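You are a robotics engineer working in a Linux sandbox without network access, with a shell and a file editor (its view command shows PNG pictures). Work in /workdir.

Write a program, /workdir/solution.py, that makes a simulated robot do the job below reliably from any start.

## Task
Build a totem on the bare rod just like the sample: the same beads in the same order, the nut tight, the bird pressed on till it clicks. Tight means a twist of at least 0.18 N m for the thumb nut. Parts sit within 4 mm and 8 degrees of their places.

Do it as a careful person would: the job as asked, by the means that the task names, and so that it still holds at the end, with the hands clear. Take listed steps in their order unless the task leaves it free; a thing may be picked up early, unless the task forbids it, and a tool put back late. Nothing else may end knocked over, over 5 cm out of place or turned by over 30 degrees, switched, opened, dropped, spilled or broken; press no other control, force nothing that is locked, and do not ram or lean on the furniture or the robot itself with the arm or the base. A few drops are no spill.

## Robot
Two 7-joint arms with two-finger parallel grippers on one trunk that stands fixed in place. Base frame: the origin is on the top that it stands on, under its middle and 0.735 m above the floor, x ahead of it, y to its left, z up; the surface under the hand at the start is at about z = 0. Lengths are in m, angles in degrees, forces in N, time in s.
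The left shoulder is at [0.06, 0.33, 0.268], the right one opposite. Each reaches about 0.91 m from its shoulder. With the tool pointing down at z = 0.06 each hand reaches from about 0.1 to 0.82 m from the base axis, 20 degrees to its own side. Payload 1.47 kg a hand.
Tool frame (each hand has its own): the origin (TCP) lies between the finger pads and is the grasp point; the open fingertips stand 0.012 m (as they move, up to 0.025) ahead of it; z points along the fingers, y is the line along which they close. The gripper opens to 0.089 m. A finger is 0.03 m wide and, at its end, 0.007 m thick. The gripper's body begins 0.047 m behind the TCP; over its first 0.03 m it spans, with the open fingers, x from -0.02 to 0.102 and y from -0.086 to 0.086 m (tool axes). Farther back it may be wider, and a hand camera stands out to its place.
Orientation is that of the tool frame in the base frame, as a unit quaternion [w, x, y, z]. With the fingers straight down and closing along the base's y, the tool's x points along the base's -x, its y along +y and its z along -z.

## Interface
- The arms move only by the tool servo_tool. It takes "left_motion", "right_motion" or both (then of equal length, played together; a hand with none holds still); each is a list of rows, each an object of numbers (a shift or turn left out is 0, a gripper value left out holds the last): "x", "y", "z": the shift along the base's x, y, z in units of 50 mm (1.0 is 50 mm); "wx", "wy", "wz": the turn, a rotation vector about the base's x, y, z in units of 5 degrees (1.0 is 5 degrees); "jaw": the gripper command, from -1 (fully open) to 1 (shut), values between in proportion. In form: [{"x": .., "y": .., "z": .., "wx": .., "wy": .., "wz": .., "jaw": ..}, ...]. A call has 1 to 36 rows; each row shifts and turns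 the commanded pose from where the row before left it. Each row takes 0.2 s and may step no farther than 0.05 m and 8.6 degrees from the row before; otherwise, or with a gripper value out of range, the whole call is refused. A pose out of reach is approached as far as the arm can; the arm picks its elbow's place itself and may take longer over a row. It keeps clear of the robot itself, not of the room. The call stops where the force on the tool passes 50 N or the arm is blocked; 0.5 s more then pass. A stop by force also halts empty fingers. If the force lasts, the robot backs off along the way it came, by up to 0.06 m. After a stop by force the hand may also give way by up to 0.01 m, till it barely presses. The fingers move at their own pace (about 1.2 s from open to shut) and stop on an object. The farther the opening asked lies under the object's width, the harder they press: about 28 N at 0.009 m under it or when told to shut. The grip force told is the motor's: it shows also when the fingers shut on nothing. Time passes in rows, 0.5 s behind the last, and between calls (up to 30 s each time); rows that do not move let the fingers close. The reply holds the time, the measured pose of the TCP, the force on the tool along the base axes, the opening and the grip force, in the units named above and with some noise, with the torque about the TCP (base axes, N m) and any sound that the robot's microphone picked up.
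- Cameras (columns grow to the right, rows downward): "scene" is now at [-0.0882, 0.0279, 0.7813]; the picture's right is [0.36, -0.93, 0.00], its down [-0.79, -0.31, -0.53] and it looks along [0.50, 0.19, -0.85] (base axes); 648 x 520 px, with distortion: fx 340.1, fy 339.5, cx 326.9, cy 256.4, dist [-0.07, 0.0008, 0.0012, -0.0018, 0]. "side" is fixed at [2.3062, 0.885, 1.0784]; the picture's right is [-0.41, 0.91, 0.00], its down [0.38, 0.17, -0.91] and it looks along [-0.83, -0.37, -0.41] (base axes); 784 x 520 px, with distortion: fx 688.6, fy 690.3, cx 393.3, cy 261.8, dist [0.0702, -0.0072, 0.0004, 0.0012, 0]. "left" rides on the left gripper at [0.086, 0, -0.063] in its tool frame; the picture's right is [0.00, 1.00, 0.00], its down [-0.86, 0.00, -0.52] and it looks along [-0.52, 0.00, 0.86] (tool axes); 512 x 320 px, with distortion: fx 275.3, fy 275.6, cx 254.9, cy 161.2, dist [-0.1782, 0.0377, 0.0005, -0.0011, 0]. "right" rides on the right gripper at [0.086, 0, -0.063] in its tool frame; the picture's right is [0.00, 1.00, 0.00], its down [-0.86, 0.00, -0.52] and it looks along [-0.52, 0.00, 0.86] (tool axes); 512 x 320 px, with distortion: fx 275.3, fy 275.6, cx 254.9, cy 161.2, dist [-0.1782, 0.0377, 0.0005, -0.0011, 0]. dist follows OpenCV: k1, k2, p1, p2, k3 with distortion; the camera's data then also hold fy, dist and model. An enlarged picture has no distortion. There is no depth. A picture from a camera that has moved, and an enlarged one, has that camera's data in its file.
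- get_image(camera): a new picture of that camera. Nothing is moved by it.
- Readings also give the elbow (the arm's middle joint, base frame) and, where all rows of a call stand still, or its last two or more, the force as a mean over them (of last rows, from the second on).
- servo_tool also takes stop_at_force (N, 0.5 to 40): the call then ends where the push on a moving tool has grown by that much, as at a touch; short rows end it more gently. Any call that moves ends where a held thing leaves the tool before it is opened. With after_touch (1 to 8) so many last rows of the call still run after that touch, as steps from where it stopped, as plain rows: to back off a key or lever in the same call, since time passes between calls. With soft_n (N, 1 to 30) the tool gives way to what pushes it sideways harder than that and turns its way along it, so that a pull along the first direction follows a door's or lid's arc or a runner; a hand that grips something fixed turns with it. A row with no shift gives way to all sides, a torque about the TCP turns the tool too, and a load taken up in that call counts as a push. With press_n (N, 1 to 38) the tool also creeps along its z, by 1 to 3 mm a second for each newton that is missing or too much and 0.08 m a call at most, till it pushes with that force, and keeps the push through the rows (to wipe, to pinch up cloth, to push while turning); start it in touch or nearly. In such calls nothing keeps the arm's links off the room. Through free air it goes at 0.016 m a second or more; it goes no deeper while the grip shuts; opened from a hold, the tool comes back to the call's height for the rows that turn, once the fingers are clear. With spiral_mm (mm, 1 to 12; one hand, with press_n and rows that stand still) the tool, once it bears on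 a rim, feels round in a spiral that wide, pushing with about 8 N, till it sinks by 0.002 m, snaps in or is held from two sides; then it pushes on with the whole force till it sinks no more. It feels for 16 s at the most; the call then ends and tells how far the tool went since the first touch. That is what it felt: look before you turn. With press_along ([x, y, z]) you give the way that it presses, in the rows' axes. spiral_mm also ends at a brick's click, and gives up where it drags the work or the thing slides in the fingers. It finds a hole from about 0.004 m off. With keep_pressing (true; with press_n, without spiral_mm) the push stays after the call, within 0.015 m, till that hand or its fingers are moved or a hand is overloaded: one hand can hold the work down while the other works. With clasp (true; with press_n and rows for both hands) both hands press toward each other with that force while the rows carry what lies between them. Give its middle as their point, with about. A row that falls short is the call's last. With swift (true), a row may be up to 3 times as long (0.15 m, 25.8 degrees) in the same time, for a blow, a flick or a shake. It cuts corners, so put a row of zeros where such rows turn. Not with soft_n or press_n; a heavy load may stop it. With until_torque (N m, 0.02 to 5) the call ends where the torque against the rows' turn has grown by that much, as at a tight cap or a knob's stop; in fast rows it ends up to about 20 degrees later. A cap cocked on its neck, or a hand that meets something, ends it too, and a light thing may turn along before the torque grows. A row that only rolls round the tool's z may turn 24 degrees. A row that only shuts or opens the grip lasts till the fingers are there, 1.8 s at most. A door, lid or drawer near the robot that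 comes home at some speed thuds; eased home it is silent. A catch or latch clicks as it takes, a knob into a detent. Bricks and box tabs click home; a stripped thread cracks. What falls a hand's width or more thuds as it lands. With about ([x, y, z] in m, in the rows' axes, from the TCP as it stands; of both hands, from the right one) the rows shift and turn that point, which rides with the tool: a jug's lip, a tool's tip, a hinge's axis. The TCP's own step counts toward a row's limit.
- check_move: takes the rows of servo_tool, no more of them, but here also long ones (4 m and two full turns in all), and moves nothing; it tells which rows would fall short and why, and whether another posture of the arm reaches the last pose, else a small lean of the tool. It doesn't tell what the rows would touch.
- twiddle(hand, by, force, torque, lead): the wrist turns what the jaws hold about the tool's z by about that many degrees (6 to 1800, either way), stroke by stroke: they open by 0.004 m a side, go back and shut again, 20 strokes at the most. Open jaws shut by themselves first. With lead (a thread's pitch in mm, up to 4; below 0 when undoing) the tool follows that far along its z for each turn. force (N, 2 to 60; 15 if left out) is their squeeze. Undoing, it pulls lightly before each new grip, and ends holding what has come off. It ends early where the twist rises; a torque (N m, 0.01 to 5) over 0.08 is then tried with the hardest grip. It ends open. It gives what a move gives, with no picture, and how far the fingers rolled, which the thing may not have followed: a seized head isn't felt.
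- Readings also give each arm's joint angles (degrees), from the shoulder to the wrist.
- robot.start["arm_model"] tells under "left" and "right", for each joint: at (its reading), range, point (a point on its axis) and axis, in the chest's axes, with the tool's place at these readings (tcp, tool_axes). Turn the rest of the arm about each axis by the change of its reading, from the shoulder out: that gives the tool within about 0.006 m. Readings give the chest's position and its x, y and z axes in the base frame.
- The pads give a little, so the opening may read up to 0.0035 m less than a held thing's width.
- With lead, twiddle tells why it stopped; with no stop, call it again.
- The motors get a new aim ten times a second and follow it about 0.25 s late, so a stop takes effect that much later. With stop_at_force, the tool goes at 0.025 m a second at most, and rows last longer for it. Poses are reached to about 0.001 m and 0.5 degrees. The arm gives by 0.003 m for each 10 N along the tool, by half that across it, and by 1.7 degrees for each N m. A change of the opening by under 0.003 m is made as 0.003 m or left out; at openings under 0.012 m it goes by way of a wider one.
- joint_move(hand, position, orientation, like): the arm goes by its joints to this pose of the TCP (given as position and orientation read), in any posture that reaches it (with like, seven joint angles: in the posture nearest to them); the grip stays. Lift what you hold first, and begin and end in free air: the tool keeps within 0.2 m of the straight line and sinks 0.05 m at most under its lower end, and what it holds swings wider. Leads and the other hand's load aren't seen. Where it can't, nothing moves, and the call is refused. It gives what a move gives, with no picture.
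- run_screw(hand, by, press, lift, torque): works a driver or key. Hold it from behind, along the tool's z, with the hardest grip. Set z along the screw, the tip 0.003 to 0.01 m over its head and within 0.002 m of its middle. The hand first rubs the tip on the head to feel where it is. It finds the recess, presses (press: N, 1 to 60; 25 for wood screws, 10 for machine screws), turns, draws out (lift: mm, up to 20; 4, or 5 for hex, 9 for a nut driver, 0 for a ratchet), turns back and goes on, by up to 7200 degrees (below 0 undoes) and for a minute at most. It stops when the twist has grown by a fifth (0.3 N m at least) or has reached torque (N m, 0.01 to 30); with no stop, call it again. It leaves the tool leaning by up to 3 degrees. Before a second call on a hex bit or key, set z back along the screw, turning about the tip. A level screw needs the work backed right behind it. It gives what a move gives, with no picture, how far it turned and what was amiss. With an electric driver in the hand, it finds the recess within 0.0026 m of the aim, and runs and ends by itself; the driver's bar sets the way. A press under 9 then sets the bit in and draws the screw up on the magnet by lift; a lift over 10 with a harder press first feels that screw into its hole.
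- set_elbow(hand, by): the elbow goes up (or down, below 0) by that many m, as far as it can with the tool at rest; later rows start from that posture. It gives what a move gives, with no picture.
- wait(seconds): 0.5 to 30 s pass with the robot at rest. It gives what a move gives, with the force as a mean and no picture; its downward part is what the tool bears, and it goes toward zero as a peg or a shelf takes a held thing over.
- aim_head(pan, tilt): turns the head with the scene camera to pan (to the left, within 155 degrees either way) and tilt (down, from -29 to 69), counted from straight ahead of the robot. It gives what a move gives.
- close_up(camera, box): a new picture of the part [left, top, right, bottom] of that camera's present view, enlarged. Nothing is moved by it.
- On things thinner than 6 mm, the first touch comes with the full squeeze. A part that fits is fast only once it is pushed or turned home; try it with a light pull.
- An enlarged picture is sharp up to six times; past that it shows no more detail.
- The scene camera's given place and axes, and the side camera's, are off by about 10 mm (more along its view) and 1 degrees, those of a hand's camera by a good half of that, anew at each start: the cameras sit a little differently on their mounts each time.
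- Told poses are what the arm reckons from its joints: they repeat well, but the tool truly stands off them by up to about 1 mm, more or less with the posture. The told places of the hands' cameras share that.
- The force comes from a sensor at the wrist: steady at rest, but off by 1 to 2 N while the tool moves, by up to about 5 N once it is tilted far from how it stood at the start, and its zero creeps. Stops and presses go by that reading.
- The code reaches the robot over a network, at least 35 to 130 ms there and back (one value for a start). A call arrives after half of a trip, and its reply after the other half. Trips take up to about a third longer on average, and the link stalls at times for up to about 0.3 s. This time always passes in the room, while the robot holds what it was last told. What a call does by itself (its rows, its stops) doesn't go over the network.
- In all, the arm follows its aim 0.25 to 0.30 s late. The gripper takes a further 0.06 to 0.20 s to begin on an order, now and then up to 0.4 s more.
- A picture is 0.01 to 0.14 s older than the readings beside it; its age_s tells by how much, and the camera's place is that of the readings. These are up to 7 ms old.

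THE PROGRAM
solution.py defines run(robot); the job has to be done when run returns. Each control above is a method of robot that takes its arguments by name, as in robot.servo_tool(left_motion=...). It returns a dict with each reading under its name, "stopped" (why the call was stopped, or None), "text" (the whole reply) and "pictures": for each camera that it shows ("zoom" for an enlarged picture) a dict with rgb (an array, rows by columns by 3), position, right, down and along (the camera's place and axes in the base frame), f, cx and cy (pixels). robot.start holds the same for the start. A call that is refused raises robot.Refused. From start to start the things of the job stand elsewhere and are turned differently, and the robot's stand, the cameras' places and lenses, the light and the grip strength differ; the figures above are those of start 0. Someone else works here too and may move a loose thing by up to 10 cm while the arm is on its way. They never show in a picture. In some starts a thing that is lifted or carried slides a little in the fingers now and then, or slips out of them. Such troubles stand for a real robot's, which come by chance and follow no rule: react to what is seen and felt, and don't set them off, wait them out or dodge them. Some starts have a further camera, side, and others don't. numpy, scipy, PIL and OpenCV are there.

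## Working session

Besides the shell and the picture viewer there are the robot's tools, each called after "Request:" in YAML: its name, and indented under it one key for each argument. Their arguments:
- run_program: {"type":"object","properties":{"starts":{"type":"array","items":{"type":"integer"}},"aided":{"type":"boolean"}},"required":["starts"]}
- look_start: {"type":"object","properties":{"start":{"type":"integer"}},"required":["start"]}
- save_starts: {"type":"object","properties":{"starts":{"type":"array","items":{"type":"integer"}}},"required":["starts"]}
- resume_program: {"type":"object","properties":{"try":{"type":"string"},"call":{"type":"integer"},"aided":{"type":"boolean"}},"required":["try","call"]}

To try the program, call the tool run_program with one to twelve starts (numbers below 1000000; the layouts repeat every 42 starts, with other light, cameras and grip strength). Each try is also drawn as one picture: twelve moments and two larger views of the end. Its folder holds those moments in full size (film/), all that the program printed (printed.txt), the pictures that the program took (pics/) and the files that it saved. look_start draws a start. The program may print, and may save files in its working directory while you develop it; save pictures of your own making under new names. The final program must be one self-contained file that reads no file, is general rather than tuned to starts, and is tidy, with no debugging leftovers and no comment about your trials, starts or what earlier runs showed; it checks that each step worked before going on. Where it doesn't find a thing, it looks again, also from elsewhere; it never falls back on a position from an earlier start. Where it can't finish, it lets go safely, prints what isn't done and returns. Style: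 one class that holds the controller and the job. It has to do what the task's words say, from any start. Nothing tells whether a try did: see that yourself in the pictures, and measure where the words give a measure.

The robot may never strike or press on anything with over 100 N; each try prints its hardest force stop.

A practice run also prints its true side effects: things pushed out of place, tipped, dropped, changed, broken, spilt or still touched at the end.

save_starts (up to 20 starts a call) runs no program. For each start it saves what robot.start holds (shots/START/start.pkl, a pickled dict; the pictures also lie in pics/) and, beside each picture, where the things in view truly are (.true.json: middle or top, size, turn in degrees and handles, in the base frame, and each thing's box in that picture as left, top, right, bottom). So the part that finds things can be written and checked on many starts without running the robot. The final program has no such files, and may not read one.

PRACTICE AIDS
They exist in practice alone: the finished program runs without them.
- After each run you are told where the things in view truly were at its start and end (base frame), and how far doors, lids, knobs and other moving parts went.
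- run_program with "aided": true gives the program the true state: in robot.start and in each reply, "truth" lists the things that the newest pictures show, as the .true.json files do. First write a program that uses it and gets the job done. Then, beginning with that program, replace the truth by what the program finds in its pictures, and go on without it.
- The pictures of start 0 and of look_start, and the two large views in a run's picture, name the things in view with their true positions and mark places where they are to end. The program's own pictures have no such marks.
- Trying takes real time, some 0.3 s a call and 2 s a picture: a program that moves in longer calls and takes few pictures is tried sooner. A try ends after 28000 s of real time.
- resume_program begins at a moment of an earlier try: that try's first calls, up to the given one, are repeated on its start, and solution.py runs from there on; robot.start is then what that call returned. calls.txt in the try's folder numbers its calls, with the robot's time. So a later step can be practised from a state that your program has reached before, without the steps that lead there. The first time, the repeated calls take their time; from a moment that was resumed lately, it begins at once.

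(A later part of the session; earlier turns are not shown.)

```bash
cd /workdir/dev; sed -n 1,310p parts/50_job.py
```

```text
    # ------------------------------------------------------------------ looking around

    def use(self, hand):
        """Makes room for a hand by parking the other one."""
        self.park(self.other(hand))
        return hand

    def overviews(self, hand):
        """Pictures of all parts of the table, one by one."""
        for x, y, yaw in ((0.3, 0.05, 300), (0.6, 0.05, 20), (0.55, 0.35, 100), (0.25, 0.4, 190)):
            yaws = range(yaw - 40, yaw + 41, 20)
            if self.watch(self.use(hand), np.array([x, y, 0]), (0.5, 0.55, 0.6), (20, 30, 10), yaws):
                yield self.look(hand)

    def close_views(self, hand):
        """Pictures from close over the loose things, from three sides."""
        loose = np.array([thing.position for name, thing in self.things.items() if name in self.TURNED])
        crowding = np.exp(-(np.linalg.norm(loose - loose[:, None], axis=2) / 0.12) ** 2).sum(axis=1)
        for first in (0, 120, 240):
            if any(self.watch(self.use(hand), place, (0.18, 0.22), (31, 21, 41), range(first, first + 80, 20))
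                   for place in loose[np.argsort(-crowding)]):
                yield self.look(hand)

    def survey(self):
        """Finds the two towers from afar, then the loose things, and with them how the cameras sit on their mounts."""
        self.move("right", np.r_[self.pose("right")[0][:2], 0.41])
        views = []
        for yaw in (90, 55, 110, 35, 130, 15):
            if self.watch("right", np.array([0.35, 0.25, 0.1]), (0.65, 0.7), (45, 35), (yaw, yaw - 10, yaw + 10)):
                views.append(self.look("right"))
                if len(views) > 1 and self.find_towers(views):
                    break
        self.require("stand" in self.things, "the sample and the stand were not found")
        views += self.overviews("left")
        self.adjust(list(self.things.values()), views, (12, 10, 8, 6, 4, 3), mounts=True)
        self.identify([*self.TURNED, "bird"], views)
        self.adjust(list(self.things.values()), views, (4, 3), mounts=True)
        views += [*self.close_views("right"), *self.close_views("left")]
        self.adjust(list(self.things.values()), views, (10, 8, 6, 4, 3, 2, 2), mounts=True)
        self.identify([name for name in (*self.TURNED, "bird") if name not in self.things], views)
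        self.table += [thing.position for thing in self.things.values()]
        self.astray = self.things["stand"].position

    def side_views(self, tower):
        """Pictures of a tower from the side, one by one, each from another place."""
        middle = self.things[tower].position + [0, 0, 0.16]
        for hand, yaws in product(self.HANDS, self.SIDES):
            if self.watch(self.use(hand), middle, (0.36, 0.42, 0.5), (70, 60, 50), yaws):
                yield self.look(hand)

    def read_sample(self):
        """The sample's beads from the bottom up, once two pictures agree on a stack that fills the rod."""
        readings = []
        for view in self.side_views("sample"):
            beads = self.read_totem("sample", view)
            if beads in readings and self.stack_top(beads) > self.ROD_TOP - 0.04:
                return beads
            readings.append(beads)
        raise RuntimeError("the sample could not be read")

    def confirm(self, name, views, least=GOOD_MATCH, flips=(0,)):
        """Refits a thing near its known pose. False, with nothing changed, if the pictures do not show it there."""
        known, fits = self.things[name], []
        for flip, spans in product(flips, ((14, 8, 4, 2.5, 2), (4, 2.5, 2))):
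            guess = self.thing(name, known.position, known.axes @ self.turn("x", flip), known.leeway)
            fits.append(self.best_fit([guess], views, spans=spans))
        fit = max(fits, key=lambda fit: fit.score)
        if fit.score > least:
            self.things[name] = fit
        return fit.score > least

    def review(self, name, views):
        """Updates the poses of the loose things that the newest picture shows. True if the named one is among them."""
        shown = [other for other, thing in self.things.items() if other not in ("stand", "sample")
                 and self.visible(views[-1], thing.position + 1.3 * thing.kind.cloud[::7] @ thing.axes.T).all()]
        missing = self.identify([other for other in shown if other != name and not self.confirm(other, views)], views)
        if name in self.things and self.confirm(name, views, self.SURE_MATCH):
            return True
        missing = self.identify([name] + [other for other in missing if other in self.things], views, tumbled=True)
        return name not in missing or name in self.things and self.confirm(name, views, self.FAIR_MATCH)

    def search(self, name, near):
        """Looks for a thing that has gone astray: around a point first, then all over the table, and on the rod."""
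        def pictures():
            for hand in self.HANDS:
                for yaws in self.SIDES:
                    if self.watch(self.use(hand), near * [1, 1, 0], (0.36, 0.42, 0.5), (25, 35, 15, 45), yaws):
                        yield self.look(hand)
                yield from self.overviews(hand)

        views = []
        for view in pictures():
            views.append(view)
            if self.on_rod(name, view) or len(views) > 1 and self.review(name, views[-3:]):
                return
        raise LookupError(f"the {name} is nowhere to be seen")

    def lost(self, name, trouble):
        """Forgets a thing's pose, so that it is looked for afresh. Gives the error to raise."""
        self.astray = self.things.pop(name).position
        return RuntimeError(trouble)

    def seat(self, name):
        """The height of a thing's middle once it is home."""
        return (self.BIRD_FOOT if name == "bird" else self.stack_top()) + self.kinds[name].height / 2

    def on_rod(self, name, view):
        """Notes the thing as threaded if the picture shows it on the rod, right on top of what is there already."""
        place = self.things["stand"].position + (self.seat(name) + self.NUT_TRAVEL * (name == "nut")) * self.UP
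        turns = range(0, 360, 20) if name == "bird" else (0,)
        fit = self.best_fit([self.thing(name, place, self.turn("z", yaw), self.THREADED) for yaw in turns], [view])
        if fit.score > self.FAIR_MATCH and np.linalg.norm(fit.position - place) < 0.007:
            self.threaded.append(name)
            self.topmost = fit
        return name in self.threaded

    # ------------------------------------------------------------------ picking up and setting down

    @staticmethod
    def grip_point(thing):
        return thing.position + thing.axes @ thing.kind.grip

    def grasps(self, thing):
        """Groups of tool axes that close across a thing's hole, the upright ones first, and the place for the tool."""
        kind, upright = thing.kind, abs(thing.axes[2, 2]) > 0.99
        across = thing.axes[:, 0] if upright else np.cross(self.UP, thing.axes[:, 2])
        heading = np.degrees(np.arctan2(across[1], across[0]))
        groups = [np.arange(0, 360, 15)] if upright and kind.name != "bird" else [[heading + 90], [heading - 90]]
        for tilt in (0, -15, 15, -30, -45, 30):
            for yaws in groups:
                R = self.facing(yaws, tilt)
                p = self.grasp_place(thing, R[0])
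                if (p[2] - thing.position[2]) * abs(R[0, 2, 0]) < 0.012:
                    yield p, R

    def grasp_place(self, thing, R):
        """Where the tool goes to take a thing: as low over its grip as the fingertips allow."""
        point = self.grip_point(thing)
        dip = self.fingertip(thing.kind.width - 0.003) * abs(R[2, 2]) + 0.015 * abs(R[2, 0])
        return np.r_[point[:2], max(point[2], self.support(point) + dip + 0.003)]

    @staticmethod
    def in_tool(thing, p, R):
        return Record(kind=thing.kind, position=(thing.position - p) @ R, axes=R.T @ thing.axes)

    def approach(self, name, whim):
        """Takes a hand over a thing, if possible in a way from which that hand can go on to thread it. Gives the hand.

        whim (0 to 2) leaves heading, lean and hand partly to chance, so that a new attempt differs from the last one.
        """
        thing = self.things[name]
        ways = [(hand, p, R) for hand in self.HANDS for p, R in self.grasps(thing)]
        ways.sort(key=lambda way: abs(way[2][0, 2, 0]) + 0.3 * (way[0] == "right")
                  + 0.6 * (way[2][0, :, 0] @ thing.axes[:, 2] > 0.45) + self.dice.uniform(0, whim / 5))
        for onward, care, (hand, p, R) in product((True, False), self.CARES, ways):
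            opening, places = thing.kind.width + 0.004 + 0.012 * care, np.tile(p, (len(R), 1))
            plan = [(places + 0.08 * self.UP, R), (places, R)], self.dice.uniform(0, whim, len(R))
            if not self.feasible(hand, *plan, opening=opening, care=care, work=name):
                continue
            load = self.in_tool(thing, p, R[0])
            if onward and not self.feasible(hand, *self.threadings(load), opening=opening, load=load, care=care,
                                            work="stand"):
                continue
            self.grip(self.use(hand), opening)
            if self.go(hand, *plan, cares=[care], work=name) is not None:
                return hand
        self.nudge(name)
        raise self.lost(name, "no hand could get around it")

    def fetch(self, name, whim):
        """Picks a thing up and lifts it. Gives the hand that holds it."""
        expected = self.things[name]
        hand = self.approach(name, whim)
        views = [self.look(hand)]
        if not self.review(name, views):
            raise self.lost(name, "it is no longer where it was")
        thing, R = self.things[name], self.pose(hand)[1]
        self.require(np.linalg.norm(thing.position - expected.position) < 0.012, "it lies elsewhere now")
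        if abs(thing.axes[2, 2]) < 0.99:
            closing, hole = R[:, 1], thing.axes[:, 2]
            R = self.turn("z", np.degrees(np.arctan(closing @ hole / (np.cross(closing, self.UP) @ hole)))) @ R
        p = self.grasp_place(thing, R)
        self.move(hand, p + 0.05 * self.UP, R)
        down = self.move(hand, p, R, stop_at_force=5)
        views.append(self.look(hand))
        # Which way up the nut lies shows only from this close.
        there = self.confirm(name, views[1:], self.FAIR_MATCH, (0, 180) if name == "nut" else (0,))
        if not (down and there and np.linalg.norm(self.things[name].position - thing.position) < 0.005):
            self.shift(hand, 0.08 * self.UP)
            raise self.lost(name, "it moved, or something is in the way")
        leeway = np.maximum(thing.leeway, [0, 0, 0.0012, 0, 0, 0])
        thing = self.thing(name, thing.position, self.things[name].axes, leeway)
        self.adjust([thing], views, (4, 2.5, 2))
        self.grip(hand, 0)
        # Fingers that are told to shut would squirt a round thing away if it slid.
        self.grip(hand, self.opening(hand) - 0.004)
        p, R = self.pose(hand)
        thing.position = thing.position - R[:, 1] * ((self.grip_point(thing) - p) @ R[:, 1])
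        thing.leeway = np.r_[0.003, 0.003, 0.0001, thing.leeway[3:].clip(0.03 * (name == "bird"), 0.1)]
        self.best_fit([thing], [self.look(hand)])
        if not self.holds(hand) or thing.score < self.FAIR_MATCH:
            self.let_go(hand, thing.kind.width + 0.012)
            raise self.lost(name, "the fingers missed it")
        self.held[hand] = self.in_tool(thing, p, R)
        self.taken_at = p[2] - self.support(p), R
        del self.things[name]
        self.lift(hand)
        self.load_slid(hand, self.look(hand))
        return hand

    def lift(self, hand):
        """Lifts the load. Near the table's rim it is drawn inward as it rises, lest a slip end on the floor."""
        p, R = self.pose(hand)
        shifts = np.vstack([0.08 * self.UP, self.lathe([(0.04, 0.08), (0.08, 0.08)], 16)])
        path, able = self.follow(hand, np.tile(self.joints(hand), (len(shifts), 1)), p + shifts, R)
        room, slack = self.clearance(hand, path, load=self.held[hand]), self.slack(hand, path)
        able &= (room >= np.minimum(0.005, room[0])).all(axis=(1, 2)) & (slack >= np.minimum(3, slack[0])).all(axis=1)
        effort = np.ptp(path, axis=1).max(axis=1)
        cost = self.spot_costs((p + shifts)[:, :2]) + 25 * np.linalg.norm(shifts[:, :2], axis=1) + 2 * effort
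        self.require(self.shift(hand, shifts[np.argmin(np.where(able, cost, np.inf))]), "the lift was stopped")

    def load_slid(self, hand, view):
        """Checks that the load is still between the fingers, and notes where it is if it has slid. True if it has."""
        def fit(leeway):
            return self.best_fit([self.thing(was.kind.name, was.position - drop * self.UP, was.axes, leeway)
                                  for drop in np.arange(0, 0.02, 0.003)], [view])

        was = self.carried(hand)
        slid, twisted = fit(self.SLIDING), fit(self.TWISTING)
        self.require(self.holds(hand) and max(slid.score, twisted.score) > self.FAIR_MATCH, "it slipped")
        # Light and background can feign a slight twist, so only a clearly better match counts as one.
        now = twisted if twisted.score > slid.score + 0.085 else slid
        turned = now.axes[:, 2] @ was.axes[:, 2] <= np.cos(np.radians(2.5))
        if np.linalg.norm(now.position - was.position) < 0.002 and not turned:
            return False
        self.held[hand] = self.in_tool(now, *self.pose(hand))
        depth = min(self.held[hand].position[2], self.grip_point(self.held[hand])[2])
        self.require(depth < self.fingertip(self.opening(hand)) - 0.002, "it slid to the fingertips")
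        return True

    def let_go(self, hand, opening):
        """Opens the fingers and draws the hand back along them."""
        self.grip(hand, opening)
        self.held[hand] = None
        self.shift(hand, -0.08 * self.pose(hand)[1][:, 2])

    def inland(self, spots):
        """How far spots lie inside the part of the table that is known from what stood on it."""
        sides = ConvexHull(np.array(self.table)[:, :2]).equations
        return -(spots @ sides[:, :2].T + sides[:, 2]).max(axis=-1)

    def spot_costs(self, spots, ignored=None):
        """How ill spots suit a thing: close to the others or the table's rim, or far from between the arms."""
        room = np.min([np.linalg.norm(spots - (x, y), axis=1) - radius
                       for name, x, y, radius, _ in self.columns() if name != ignored], axis=0)
        return (15 * np.linalg.norm(spots - (0.42, 0.03), axis=1) + 150 * np.maximum(0.07 - room, 0)
                + 100 * np.maximum(0.07 - self.inland(spots), 0))

    def nudge(self, name):
        """Pushes a thing that no hand can get around a little way toward free room, with the back of a finger."""
        thing, R = self.things[name], self.facing(np.tile(np.arange(0, 360, 15), 2))
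        way = R[:, :, 1] * np.repeat([[1], [-1]], len(R) // 2, axis=0)
        height = self.support(thing.position) + self.fingertip(0) + 0.005
        behind = np.r_[thing.position[:2], height] - thing.kind.reach * way
        start, end = behind - 0.016 * way, behind + 0.02 * way
        cost = sum(self.spot_costs((thing.position + by * way)[:, :2], name) for by in (0.015, 0.03, 0.045))
        for hand in self.HANDS:
            self.grip(self.use(hand), 0)
            choice = self.go(hand, [(start + 0.08 * self.UP, R), (start, R), (end, R)], cost, work=name)
            if choice is not None:
                if self.move(hand, start[choice], stop_at_force=4):
                    self.move(hand, end[choice], step=0.002, stop_at_force=4)
                self.shift(hand, 0.08 * self.UP)
                return

    def set_down(self, hand):
        """Puts the load down as it lay before, on a free spot that lies well for both arms."""
        load, (height, R) = self.held[hand], self.taken_at
        corners = np.array(self.table)[self.dice.integers(len(self.table), size=(400, 3))]
        spots = np.einsum("ij,ijk->ik", self.dice.dirichlet(np.ones(3), 400), corners)[:, :2]
        cost = self.spot_costs(spots)
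        best = np.repeat(np.argsort(cost)[:40], 4)
        p, R = np.c_[spots[best], np.full(len(best), height)], self.turn("z", self.dice.uniform(0, 360, len(best))) @ R
        opening = self.opening(hand) + 0.016
        choice = self.go(hand, [(p + 0.08 * self.UP, R), (p, R)], cost[best], opening=opening, load=load)
        self.require(choice is not None, "there is no place to put it down")
        self.move(hand, p[choice] - 0.0005 * self.UP, stop_at_force=4)
        thing = self.carried(hand)
        self.astray = thing.position
        self.let_go(hand, opening)

    def free_hands(self):
        """After a setback: puts down what a hand still holds, and lets a fallen thing come to rest."""
        for hand in self.HANDS * 3:
            try:
                if self.held[hand]:
                    self.command("wait", seconds=2)
                    load = self.carried(hand)
                    self.astray = load.position
                    off_rod = np.linalg.norm((load.position - self.things["stand"].position)[:2])
                    if off_rod < 0.008 and load.position[2] - load.kind.height / 2 < self.ROD_TOP - 0.004:
                        self.let_go(hand, load.kind.width + 0.014)
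                    elif self.holds(hand):
                        self.set_down(hand)
                    self.held[hand] = None
            except (RuntimeError, self.robot.Refused) as trouble:
                print(f"Setting down: {trouble}.")

    # ------------------------------------------------------------------ threading
```

```bash
cd /workdir/dev; sed -n 310,560p parts/50_job.py; cat t.py; cat data.py; cat dbg.py; cat r_all.py
```

```text
    # ------------------------------------------------------------------ threading

    def threadings(self, load):
        """Poses and costs of the ways to thread a load: look at the rod twice, slip on, swing aside, lower, draw back.

        With the fingers down the palm meets the rod's tip early, so the hand may swing about the bead, which the rod
        holds upright. What lies the wrong way up in the fingers goes on the rod just for such a swing, and can be
        turned over then.
        """
        kind, seat = load.kind, self.seat(load.kind.name)
        through = max(self.ROD_TOP - kind.height / 2 - 0.004, seat)
        rows = []
        for way_up in (1, -1):
            axis = way_up * load.axes[:, 2]
            lean, skew = np.degrees([np.arctan2(-axis[0], -axis[2]), np.arcsin(axis[1])])
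            if way_up < 0 and kind.name in self.ONE_WAY_UP:
                ends = [(-90, through, 0)] * int(abs(lean) < 50)
            elif kind.name in self.FASTENERS:
                ends = [(lean, seat, 0)]
            else:
                ends = [(swung, min(seat + fall, through), 100 * fall + 8 * (swung != lean))
                        for swung in (lean, 50, -75) for fall in (0.005, 0.02, 0.035, 0.05, 0.065, 0.08)
                        if abs(swung - lean) < 95]
            rows += [(yaw, lean, skew, *end) for yaw in range(0, 360, 20) for end in ends if abs(lean) < 115]
        yaw, lean, skew, swung, low, cost = np.reshape(rows, (-1, 6)).T
        R, aside = (self.turn("z", yaw) @ self.turn("x", skew) @ self.facing(0, tilt) for tilt in (lean, swung))

        def place(height, axes):
            return self.things["stand"].position + np.multiply.outer(height, self.UP) - axes @ load.position, axes

        over = place(self.ROD_TOP + kind.height / 2 + 0.015, R)
        back = over[0] - R[:, :, 2] * (0.04 + 0.045 * R[:, 2, :1].clip(0, 1))
        lowered = place(low, aside)
        return [(back + 0.03 * R[:, :, 1], R), (back - 0.03 * R[:, :, 1], R), over, place(through, R),
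                place(through, aside), lowered, (lowered[0] - 0.08 * aside[:, :, 2], aside)], cost

    def rod_tip(self, views):
        """Where two close pictures show the rod's tip, or None if the stand is not where it was."""
        def rod_on(stand, spans):
            return self.best_fit([self.thing("rod", stand.position, stand.axes, self.UPRIGHT_ROD)], views, spans=spans)

        known = self.things["stand"]
        rod = rod_on(known, (3, 2, 2))
        if rod.score < self.SURE_MATCH:
            rod = rod_on(self.best_fit([self.thing("stand", known.position, known.axes)], views), (5, 4, 3, 2, 2))
        if rod.score < 0.15:
            return None
        tip = rod.position + self.ROD_TOP * rod.axes[:, 2]
        known.position[:2] += 0.4 * (tip - known.position)[:2]
        return tip

    def caught(self, hand):
        """Whether the rod holds the load from both sides."""
        side, pushes = self.pose(hand)[1][:, 1], []
        for by in (0.0015 * (side + self.UP), -0.003 * side, 0.0015 * side):
            self.shift(hand, by)
            pushes.append(self.force(hand) @ side)
        return pushes[1] - pushes[0] > 2

    def slip_on(self, hand, tip):
        """Lowers the load over the rod's tip, feeling for the hole if need be. True if it went on."""
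        def sunk():
            return tip[2] - self.carried(hand).position[2] + self.held[hand].kind.height / 2

        def on():
            # The bird's socket is too shallow to go by the height alone.
            return sunk() > 0.001 and self.caught(hand) if self.held[hand].kind.name == "bird" else sunk() > 0.006

        self.shift(hand, np.r_[tip[:2] - self.carried(hand).position[:2], sunk() + 0.005])
        for force in (3, 4):
            self.shift(hand, (sunk() - 0.009) * self.UP, step=0.001, stop_at_force=force)
            if on():
                return True
        if self.holds(hand):
            self.servo(hand, [{}] * 2, press_n=4, spiral_mm=4, press_along=[0, 0, -1])
        if on():
            return True
        self.shift(hand, 0.03 * self.UP)
        return False

    def swivel(self, hand, spin, by=(0, 0, 0)):
        """Turns the hand about the point where it grips its load."""
        self.shift(hand, by, spin, about=(self.pose(hand)[1] @ self.grip_point(self.held[hand])).tolist())

    def ease(self, hand, free):
        """Follows the rod's push and twist on a threaded bead, as against the free readings, till it runs loose."""
        for _ in range(4):
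            heading = np.cross(self.pose(hand)[1][:, 1], self.UP)
            push, cant = (self.force(hand) - free.force) * [1, 1, 0], (self.torque(hand) - free.torque) @ heading
            if np.linalg.norm(push) > 1.8 or abs(cant) > free.doubt:
                self.swivel(hand, heading * np.radians(np.clip(10 * cant, -1.3, 1.3)), 0.0003 * push.clip(-5, 5))

    def slide(self, hand, height, free):
        """Slides a threaded bead till its middle is at this height."""
        for force in (4, 5, 6, 8, 10, 12, 15, 18):
            self.ease(hand, free)
            gap = self.carried(hand).position[2] - height
            if abs(gap) < 0.003 or not self.holds(hand):
                return
            if self.shift(hand, -gap * self.UP, step=0.005, stop_at_force=force, soft_n=2):
                return

    def swing(self, hand, R, free):
        """Swings the hand to the given axes about a bead on the rod's tip, so that it turns between the fingers."""
        load, spin = self.held[hand], self.spin(self.pose(hand)[1], R)
        if np.linalg.norm(spin) > 0.1:
            self.slide(hand, self.ROD_TOP - load.kind.height / 2 - 0.004, free)
            pivot, upright = self.grip_point(load), self.carried(hand).axes
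            # The sensor's zero shifts as the hand tilts.
            free.doubt = 0.2
            slack = 0.07 * spin / np.linalg.norm(spin)
            for part in ((spin + slack) / 2, (spin + slack) / 2, -slack):
                self.ease(hand, free)
                self.swivel(hand, part)
            load.axes = self.pose(hand)[1].T @ upright
            load.position = pivot - load.axes @ load.kind.grip

    def thread(self, hand):
        """Puts the load on the rod, as far down as it goes without force or as the hand can take it."""
        for _ in range(5):
            load = self.held[hand]
            poses, cost = self.threadings(load)
            choice = self.go(hand, poses, cost, opening=self.opening(hand) + 0.014, load=load, work="stand")
            self.require(choice is not None, "this hand cannot bring it to the rod")
            _, beside, over, _, _, (p, R), _ = [(p[choice], R[choice]) for p, R in poses]
            views = [self.look(hand)]
            self.require(self.move(hand, *beside), "the move over the rod was stopped")
            views.append(self.look(hand))
            if self.load_slid(hand, views[-1]):
                continue
            tip = self.rod_tip(views)
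            if tip is None:
                found = self.find_towers(views) or self.find_towers(list(self.overviews(hand)))
                self.require(found, "the stand is gone")
                continue
            self.require(self.move(hand, *over), "the move over the rod was stopped")
            free = Record(force=self.force(hand), torque=self.torque(hand), doubt=0.07)
            if not self.slip_on(hand, tip):
                continue
            height = (p + R @ load.position)[2]
            self.swing(hand, R, free)
            if load.kind.name in self.ONE_WAY_UP and self.carried(hand).axes[2, 2] < 0:
                self.slide(hand, self.ROD_TOP + load.kind.height / 2 + 0.02, free)
                continue
            if load.kind.name in self.FASTENERS:
                self.shift(hand, (height - self.carried(hand).position[2]) * self.UP, step=0.002, stop_at_force=4)
            else:
                self.slide(hand, height, free)
            return
        raise RuntimeError("it does not go on the rod")

    def mount(self, name):
        """Gets a thing onto the rod, with a new attempt after each setback."""
        for attempt in range(12):
            try:
                if name not in self.things:
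                    self.search(name, self.astray)
                if name in self.threaded:
                    return
                hand = self.fetch(name, whim=2 * (attempt > 1))
                self.thread(hand)
                if name == "bird":
                    self.grip(hand, 0)
                    self.press(hand, 0.014, 22)
                self.astray = self.things["stand"].position
                self.let_go(hand, self.opening(hand) + 0.014)
                if self.on_rod(name, self.look(hand)):
                    return
            except (RuntimeError, self.robot.Refused) as trouble:
                print(f"The {name}: {trouble}.")
                self.free_hands()
        raise RuntimeError(f"the {name} is not on the rod")

    # ------------------------------------------------------------------ nut and bird

    def come_down(self, place, yaws, roll, opening):
        """Brings a hand, fingers down, to a place on the rod, with room to roll clockwise there. Gives the hand."""
        p = np.tile(place, (len(yaws), 1))
        rolled = [(p, self.facing(yaws - roll * share)) for share in (0, 1.1, 0.5)]
        poses = [(p + 0.06 * self.UP, self.facing(yaws)), *rolled]
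        for care, hand in product(self.CARES, self.HANDS):
            self.grip(self.use(hand), opening)
            if self.go(hand, poses, 0 * yaws, cares=[care], settled=roll > 0, work="stand") is not None:
                self.move(hand, place, stop_at_force=4)
                return hand
        raise RuntimeError("no hand reaches the top of the rod")

    def tighten(self):
        """Spins the nut down with the fingertips till it is tight.

        The elbow swings as the wrist rolls, so the hand rolls back after each stroke and stays in the planned room.
        """
        seat = self.things["stand"].position + (self.stack_top() + 0.012) * self.UP
        hand = self.come_down(seat + self.NUT_TRAVEL * self.UP, np.arange(0, 360, 20.0), self.STROKE, 0.046)
        axes, tight = self.pose(hand)[1], False
        for _ in range(50):
            if not tight and self.pose(hand)[0][2] > seat[2] - 0.006:
                self.move(hand, self.pose(hand)[0], axes)
                reply = self.command("twiddle", hand=hand, by=self.STROKE, force=15, torque=0.26, lead=1.25)
                tight = "torque asked" in (reply["stopped"] or "")
        home = self.pose(hand)[0][2] < seat[2] + 0.003
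        self.let_go(hand, 0.05)
        self.require(tight and home, "the nut is not tight")

    def press(self, hand, travel, force):
        """Presses down in small steps till the bird clicks, by this much and with this force at the most."""
        self.snapped, unloaded = False, self.force(hand)[2]
        for _ in range(int(travel / 0.001)):
            if not self.snapped and self.force(hand)[2] - unloaded < force:
                self.shift(hand, -0.001 * self.UP)

    def press_bird(self):
        """Presses on the bird's back with shut fingertips, if it has not clicked yet."""
        for force in (30, 40):
            if not self.snapped:
                beak = self.topmost.axes[:, 0]
                height = self.BIRD_FOOT + 0.037 + self.fingertip(0)
                back = self.things["stand"].position - 0.003 * beak + height * self.UP
                yaws = np.degrees(np.arctan2(beak[1], beak[0])) + np.array([90, -90, 75, -75, 105, -105])
                hand = self.come_down(back + 0.013 * self.UP, yaws, 0, 0)
                self.press(hand, 0.03, force)
                self.shift(hand, 0.08 * self.UP)
        self.require(self.snapped, "the bird did not click")

    def work(self):
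        """Does the job. Where a step fails for good, it frees the hands and tells what is not done."""
        undone = ["beads", "nut", "bird"]
        try:
            self.survey()
            undone[:1] = self.read_sample()
            while undone:
                self.mount(undone[0])
                if undone[0] == "nut":
                    self.tighten()
                elif undone[0] == "bird":
                    self.press_bird()
                del undone[0]
        except (RuntimeError, LookupError, ValueError, self.robot.Refused) as trouble:
            print(f"The totem is not finished: {trouble}. Not done: {', '.join(undone)}.")
            self.free_hands()
        for hand in self.HANDS:
            try:
                self.park(hand)
            except (RuntimeError, self.robot.Refused) as trouble:
                print(f"The {hand} arm is not parked: {trouble}.")
from data import *
import json
from scipy.spatial.transform import Rotation
d='/workdir/runs/056_start113'
L=[l.split() for l in open(d+'/calls.txt')]
F=[f for f in sorted(glob.glob(d+'/pics/*.png')) if not os.path.basename(f).startswith('000')]
P=dict(zip([int(l[0]) for l in L if l[-1]=='get_image'],F)); print([c for c in P if 205<c<275])
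s=ckpt('057_start113','221_bell')
pic0,b0,_=pickle.load(open('/workdir/runs/057_start113/v225.pkl','rb')); s0=revive(b0); p0,R0=s0.pose('left')
C0=np.transpose([pic0[k] for k in('right','down','along')]); Ct=R0.T@C0; ct=(np.array(pic0['position'])-p0)@R0
def view(c):
    pic=json.load(open(P[c][:-3]+'json')); pic['rgb']=cv2.imread(P[c])[:,:,::-1].copy()
    for k in('f','fy','cx','cy','dist'): pic.setdefault(k,pic0[k])
    R=np.transpose([pic[k] for k in('right','down','along')])@Ct.T; R=Rotation.from_matrix(R).as_matrix(); p=np.array(pic['position'])-R@ct
    q,_=s.postures('left',p[None],R[None],True); q=q[np.argmin(np.abs(q[:,2]))]
    s.state.update({'left_position':p,'left_orientation':np.roll(Rotation.from_matrix(R).as_quat(),1),'left_joint angles':np.degrees(q),'left_opening':.067})
    v=s.develop('left',pic); v.call=c; return v
ims=[]
for a,b,pre in((230,233,[c for c in P if c<230][-2:]),(244,247,(237,240)),([c for c in P if c>253][0],[c for c in P if c>253][1],(251,253))):
    s.things.pop('bell',0); vs=[view(c) for c in pre]; s.review('bell',vs); t=s.things['bell']; print('search',t.position,t.axes[:,2],round(t.score,2))
    v=view(a); print(' review',s.review('bell',[v]),s.things['bell'].position,s.things['bell'].axes[:,2],round(s.things['bell'].score,2)); t=s.things['bell']; ims.append(crop(s,v,t,r=110,k=2))
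    plan=s.grasp_place(t,s.pose('left')[1]); v=view(b); print(' plan',plan,'got',s.pose('left')[0],'tilt',np.degrees(np.arcsin(-s.pose('left')[1][2,0])))
    fit=s.best_fit([s.thing('bell',t.position,t.axes,t.leeway)],[v],spans=(14,8,4,2.5,2)); print(' near',fit.position-t.position,fit.axes[:,2],round(fit.score,2)); ims.append(crop(s,v,fit,r=110,k=2))
save(ims[::2]+ims[1::2])
import sys,glob,pickle,os,subprocess,time,numpy as np,cv2
from types import SimpleNamespace as Record
np.set_printoptions(precision=4,suppress=True,linewidth=190)
src=''.join(open(f).read() for f in sorted(glob.glob('/workdir/dev/parts/[0-8]*.py')))
open('/tmp/prog.py','w').write(src); sys.path.insert(0,'/tmp')
import prog; TB=prog.TotemBuilder
SHORT={'totem':'stand','thumb':'nut'}
def rundir(run): return sorted(glob.glob(f'/workdir/runs/{run}'))[-1] if not run.startswith('/') else run
def revive(d):
    s=TB.__new__(TB); s.__dict__.update(d); s.kinds=s.catalogue()
    for t in [*s.things.values(),*filter(None,s.held.values())]: t.kind=s.kinds[t.kind.name]
    return s
def load(run,call):
    pic,d,h=pickle.load(open(f'{rundir(run)}/v{call}.pkl','rb')); s=revive(d); v=s.develop(h,pic); v.call=call; return s,v
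def ckpt(run,name): return revive(pickle.load(open(glob.glob(f'{rundir(run)}/{name}*.ckpt')[0],'rb')))
def calls(run): return sorted(int(os.path.basename(f)[1:-4]) for f in glob.glob(f'{rundir(run)}/v*.pkl'))
def draw(s,v,things,span=2,k=3,box=None):
    im=cv2.resize(v.rgb.clip(0,255).astype(np.uint8),None,fx=k,fy=k,interpolation=cv2.INTER_CUBIC)
    for t in things:
        e=s.edges(v,t,span)
        if e is None: continue
        uv=s.project(v,e.points)
        for a,n,o,w in zip(uv,e.normals,e.offset,e.weight):
            cv2.circle(im,tuple(((a+.5)*k*4).astype(int).tolist()),4,(255,255,255),-1,cv2.LINE_AA,2)
            cv2.circle(im,tuple(((a+n*o+.5)*k*4).astype(int).tolist()),4,(255,0,0) if w>.5 else (0,0,255),-1,cv2.LINE_AA,2)
    if box is not None: im=im[max(box[1],0)*k:box[3]*k,max(box[0],0)*k:box[2]*k]
    return im
def crop(s,v,t,r=90,k=3,span=2,at=None):
    u=s.project(v,t.position if at is None else at).astype(int).clip(r,np.array(v.label.shape[::-1])-r)
    im=draw(s,v,[t],span,k,(u[0]-r,u[1]-r,u[0]+r,u[1]+r)).copy(); cv2.putText(im,str(v.call),(3,16),0,.6,(255,0,0),2); return im
def save(ims,cols=3):
    while len(ims)%cols and len(ims)>cols: ims.append(ims[0]*0)
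    cv2.imwrite('/tmp/m.png',np.vstack([np.hstack(ims[i:i+cols]) for i in range(0,len(ims),cols)])[:,:,::-1])


import pickle, os, time, traceback
np.set_printoptions(precision=4,suppress=True,linewidth=200)
SHORT={'totem':'stand','thumb':'nut'}
class Dbg(TotemBuilder):
    calls=0; shots=0; verbose=False; saving=True; truth={}
    def __init__(s,robot,resume=None):
        s.logf=open('log.txt','w'); s.cpu=time.process_time()
        if resume:
            s.__dict__.update(pickle.load(open(resume,'rb'))); s.robot=robot; s.kinds=s.catalogue()
            for t in [*s.things.values(),*filter(None,s.held.values())]: t.kind=s.kinds[t.kind.name]
            s.snapped=False
            if 'left_position' in robot.start: s.state=robot.start
        else: super().__init__(robot); s.truth={}; s.learn(robot.start)
    def log(s,*a): print('[%d %.0f]'%(s.calls,s.state['t']),*a,file=s.logf,flush=True)
    def brain(s): 
        d={k:v for k,v in s.__dict__.items() if k not in('robot','logf','cpu')}; d['state']={k:v for k,v in s.state.items() if k!='pictures'}; return d
    def keep(s,name):
        pickle.dump(s.brain(),open(f'{s.calls}_{name}.ckpt','wb')); s.log('==== CKPT',name,'cpu %.0f'%(time.process_time()-s.cpu))
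    def learn(s,r):
        s.truth={**s.truth,**{SHORT.get(t['name'].split()[0],t['name'].split()[0]):t for t in r.get('truth',[])}}
    def true(s,n):
        t=s.truth.get(n)
        if not t: return None
        p=np.array(t['centre'],float)
        if n in('stand','sample'): p[2]=0
        return p
    def err(s,n,p):
        return '' if s.true(n) is None else 'err %s tilt %s'%(((p-s.true(n))*1000).round(1),s.truth[n]['tilt'])
    def command(s,control,**a):
        s.calls+=1
        try: r=super().command(control,**a)
        except s.robot.Refused as e: s.log('REFUSED',control,e); raise
        std=('stopped in row','stops so far','hardest press','t:','left_','right_','chest','head pan','left joints allow','right joints allow','truth','The force is a mean','force mean')
        extra=[l for l in r['text'].split('\n') if not l.startswith(std)]
        h=a.get('hand','right' if 'right_motion' in a else 'left')
        if control=='joint_move' and np.abs(np.subtract(r[h+'_joint angles'],a['like'])).max()>15: s.log('ASTRAY',np.round(a['like']),np.round(r[h+'_joint angles']))
        if s.verbose or extra or r['stopped']: s.log('  ',control[:5],h[0],r[h+'_position'],'F',r[h+'_wrist_force'],'T',r[h+'_ft_torque'],'o',r[h+'_opening'],r[h+'_grasp_force'],(r['stopped'] or '').replace('the force on the tool changed by as much as was asked; the commanded pose now lies on the row\'s line, as far along as the tool got','FORCE'),extra or '')
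        return r
    def look(s,hand):
        s.calls+=1; r=s.robot.get_image(camera=hand); s.learn(r); pic=r['pictures'][hand]
        if s.saving: pickle.dump((pic,s.brain(),hand),open(f'v{s.calls}.pkl','wb'))
        v=s.develop(hand,pic); v.call=s.calls; return v
    def survey(s):
        super().survey(); s.log('survey',' '.join('%s %.2f'%(n[:4],t.score)+('' if s.true(n) is None else '/%.0f'%(1000*np.linalg.norm((t.position-s.true(n))[:2]))) for n,t in s.things.items()),'MISSING',set(s.kinds)-set(s.things)-{'rod','slim nut'},[(m[:3]*1000).round(1) for m in s.mounts.values()])
    def read_totem(s,t,v):
        r=super().read_totem(t,v); s.log('read',v.call,' '.join(r)); return r
    def mount(s,n): s.keep(n); return super().mount(n)
    def tighten(s): s.keep('tighten'); return super().tighten()
    def search(s,n,*a):
        s.keep('search'); r=super().search(n,*a); t=s.things.get(n); s.log('FOUND',n,'on rod' if t is None else (t.position,t.axes[:,2],round(t.score,2),s.err(n,t.position))); return r
    def approach(s,n,*a):
        t0=time.process_time(); h=super().approach(n,*a); R=s.pose(h)[1]; s.log('approach',n,h,'tilt %.0f'%np.degrees(np.arcsin(-R[2,0])),'cpu %.0f'%(time.process_time()-t0)); return h
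    def best_fit(s,*a,**k):
        s.fit=super().best_fit(*a,**k); return s.fit
    def confirm(s,n,v,*a):
        r=super().confirm(n,v,*a); 
        if not r or s.fit.score<.55: s.log('  confirm',n,v[-1].call,r,'%.2f'%s.fit.score,s.err(n,s.fit.position))
        return r
    def load_slid(s,h,v):
        w=s.carried(h); 
        try: return super().load_slid(h,v)
        finally: s.log('  load',v.call,'%.2f'%s.fit.score,'slide %.1f'%((s.fit.position-w.position)[2]*1000),'turn %.1f'%np.degrees(np.arccos(min(1,s.fit.axes[:,2]@w.axes[:,2]))),'o',s.opening(h),s.state[h+'_grasp_force'],s.err(w.kind.name,s.carried(h).position))
    def thread(s,h): s.keep('thread'); return super().thread(h)
    def rod_tip(s,v):
        t=super().rod_tip(v); h=v[0].hand; c=s.carried(h); R=s.pose(h)[1]; x=''
        if t is not None and s.true('stand') is not None: x='err %s REL(tool) %s'%(((t-s.true('stand')-[0,0,.288])*1000).round(1),(((t-s.true('stand')-[0,0,.288])-(c.position-s.true(c.kind.name)))@R*1000).round(1))
        s.log('  tip',v[0].call,'%.2f'%s.fit.score,None if t is None else ((t-s.things['stand'].position-[0,0,.288])*1000).round(1),'lean %.0f'%np.degrees(np.arctan2(-R[2,0],-R[2,2])),x); return t
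    def swivel(s,h,w,*a): super().swivel(h,w,*a); s.log('  swivel %.0f'%np.degrees(np.linalg.norm(w)),s.force(h),s.torque(h))
    def let_go(s,h,o):
        if s.held[h]: R=s.pose(h)[1]; s.log('  let go, above seat %.0f'%((s.carried(h).position[2]-s.seat(s.held[h].kind.name))*1000),'lean %.0f'%np.degrees(np.arctan2(-R[2,0],-R[2,2])),'F',s.force(h))
        return super().let_go(h,o)
    def on_rod(s,n,v):
        z=s.seat(n); r=super().on_rod(n,v); s.log('  on_rod',n,v.call,r,'%.2f'%s.fit.score,((s.fit.position-s.things['stand'].position-[0,0,z])*1000).round(1)); return r
    def press_bird(s): s.keep('press'); s.log('snapped',s.snapped); return super().press_bird()
    def lost(s,n,t): s.log('TROUBLE',t); return super().lost(n,t)
    def go(s,h,*a,**k):
        r=super().go(h,*a,**k)
        if r is not None and s.care<1: s.log('TIGHT',k.get('work'),np.degrees(s.joints(h)).round())
        return r
    def options(s,*a,care=1,**k): s.care=care; return super().options(*a,care=care,**k)
    def require(s,c,t):
        if not c: s.log('TROUBLE',t)
        return super().require(c,t)
    def work(s):
        try: super().work()
        finally: s.log('end cpu %.0f'%(time.process_time()-s.cpu))
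    def caught(s,h):
        v=s.verbose; s.verbose=True; r=super().caught(h); s.verbose=v; s.log('  caught',r); return r
    def press(s,h,*a):
        z=s.pose(h)[0][2]; super().press(h,*a); s.log('  pressed %.1f'%((z-s.pose(h)[0][2])*1000),s.force(h),s.snapped)
    def nudge(s,n):
        s.keep('nudge'); v=s.verbose; s.verbose=True; s.log('NUDGE',n,s.things[n].position); super().nudge(n); s.verbose=v
    def lift(s,h):
        p=s.pose(h)[0]
        try: super().lift(h)
        finally: s.log('  lift',((s.pose(h)[0]-p)*1000).round(),'inland %.0f -> %.0f'%(1000*s.inland(p[:2]),1000*s.inland(s.pose(h)[0][:2])))
    def move(s,h,p,*a,**k):
        r=super().move(h,p,*a,**k); e=np.linalg.norm(p-s.pose(h)[0])
        if e>.002: s.log('  move off %.1f'%(e*1000),r,k)
        return r
def run(robot): Dbg(robot).work()
```

```bash
cd /workdir/runs; ls 067_start139 067_start139/pics | head -70; head -60 067_start139/calls.txt; cat 067_start139/printed.txt; ls 068_start139 | head -20; cat 067_start139/pics/001*.json
```

```text
067_start139:
calls.txt
film
film.png
pics
printed.txt
solution.py

067_start139/pics:
000_left.json
000_left.png
000_right.json
000_right.png
000_scene.json
000_scene.png
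000_side.json
000_side.png
006_right.json
006_right.png
011_right.json
011_right.png
020_left.json
020_left.png
024_left.json
024_left.png
028_left.json
028_left.png
031_left.json
031_left.png
041_right.json
041_right.png
047_right.json
047_right.png
050_right.json
050_right.png
060_left.json
060_left.png
064_left.json
064_left.png
066_left.json
066_left.png
070_left.json
070_left.png
073_left.json
073_left.png
082_right.json
082_right.png
085_right.json
085_right.png
089_right.json
089_right.png
091_right.json
091_right.png
095_right.json
095_right.png
097_right.json
097_right.png
099_right.json
099_right.png
101_right.json
101_right.png
120_right.json
120_right.png
130_left.json
130_left.png
133_left.json
133_left.png
137_left.json
137_left.png
140_left.json
1 1.1 s servo_tool
2 3.6 s joint_move
3 6.0 s joint_move
4 8.4 s joint_move
5 8.5 s get_image
6 11.1 s joint_move
7 13.5 s joint_move
8 15.9 s joint_move
9 16.0 s get_image
10 19.0 s joint_move
11 20.4 s joint_move
12 21.8 s joint_move
13 23.4 s joint_move
14 24.7 s joint_move
15 26.9 s joint_move
16 27.0 s get_image
17 30.1 s joint_move
18 33.1 s joint_move
19 33.1 s get_image
20 35.0 s joint_move
21 36.6 s joint_move
22 36.7 s get_image
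23 38.5 s joint_move
24 39.8 s joint_move
25 39.9 s get_image
26 53.0 s joint_move
27 54.3 s joint_move
28 59.9 s joint_move
29 61.5 s joint_move
30 63.7 s joint_move
31 65.3 s joint_move
32 65.3 s get_image
33 68.8 s joint_move
34 70.9 s joint_move
35 73.2 s joint_move
36 75.4 s joint_move
37 75.5 s get_image
38 78.8 s joint_move
39 78.9 s get_image
40 82.3 s joint_move
41 83.9 s joint_move
42 86.1 s joint_move
43 87.3 s joint_move
44 88.4 s joint_move
45 90.7 s joint_move
46 92.9 s joint_move
47 93.0 s get_image
48 95.8 s joint_move
49 98.3 s joint_move
50 98.4 s get_image
51 100.6 s joint_move
52 100.6 s get_image
53 110.3 s joint_move
54 111.7 s joint_move
55 111.8 s get_image
56 113.4 s joint_move
57 114.6 s joint_move
58 114.6 s get_image
59 123.2 s joint_move
60 124.7 s joint_move
The totem is not finished: the ball is nowhere to be seen. Not done: ball, saucer, melon, drum, diamond, bell, berry, nut, bird.
56_ball.ckpt
68_thread.ckpt
calls.txt
film
film.png
log.txt
pics
printed.txt
solution.py
v17.pkl
v20.pkl
v23.pkl
v26.pkl
v33.pkl
v36.pkl
v38.pkl
v46.pkl
v48.pkl
v5.pkl
v51.pklcat: '067_start139/pics/001*.json': No such file or directory
```

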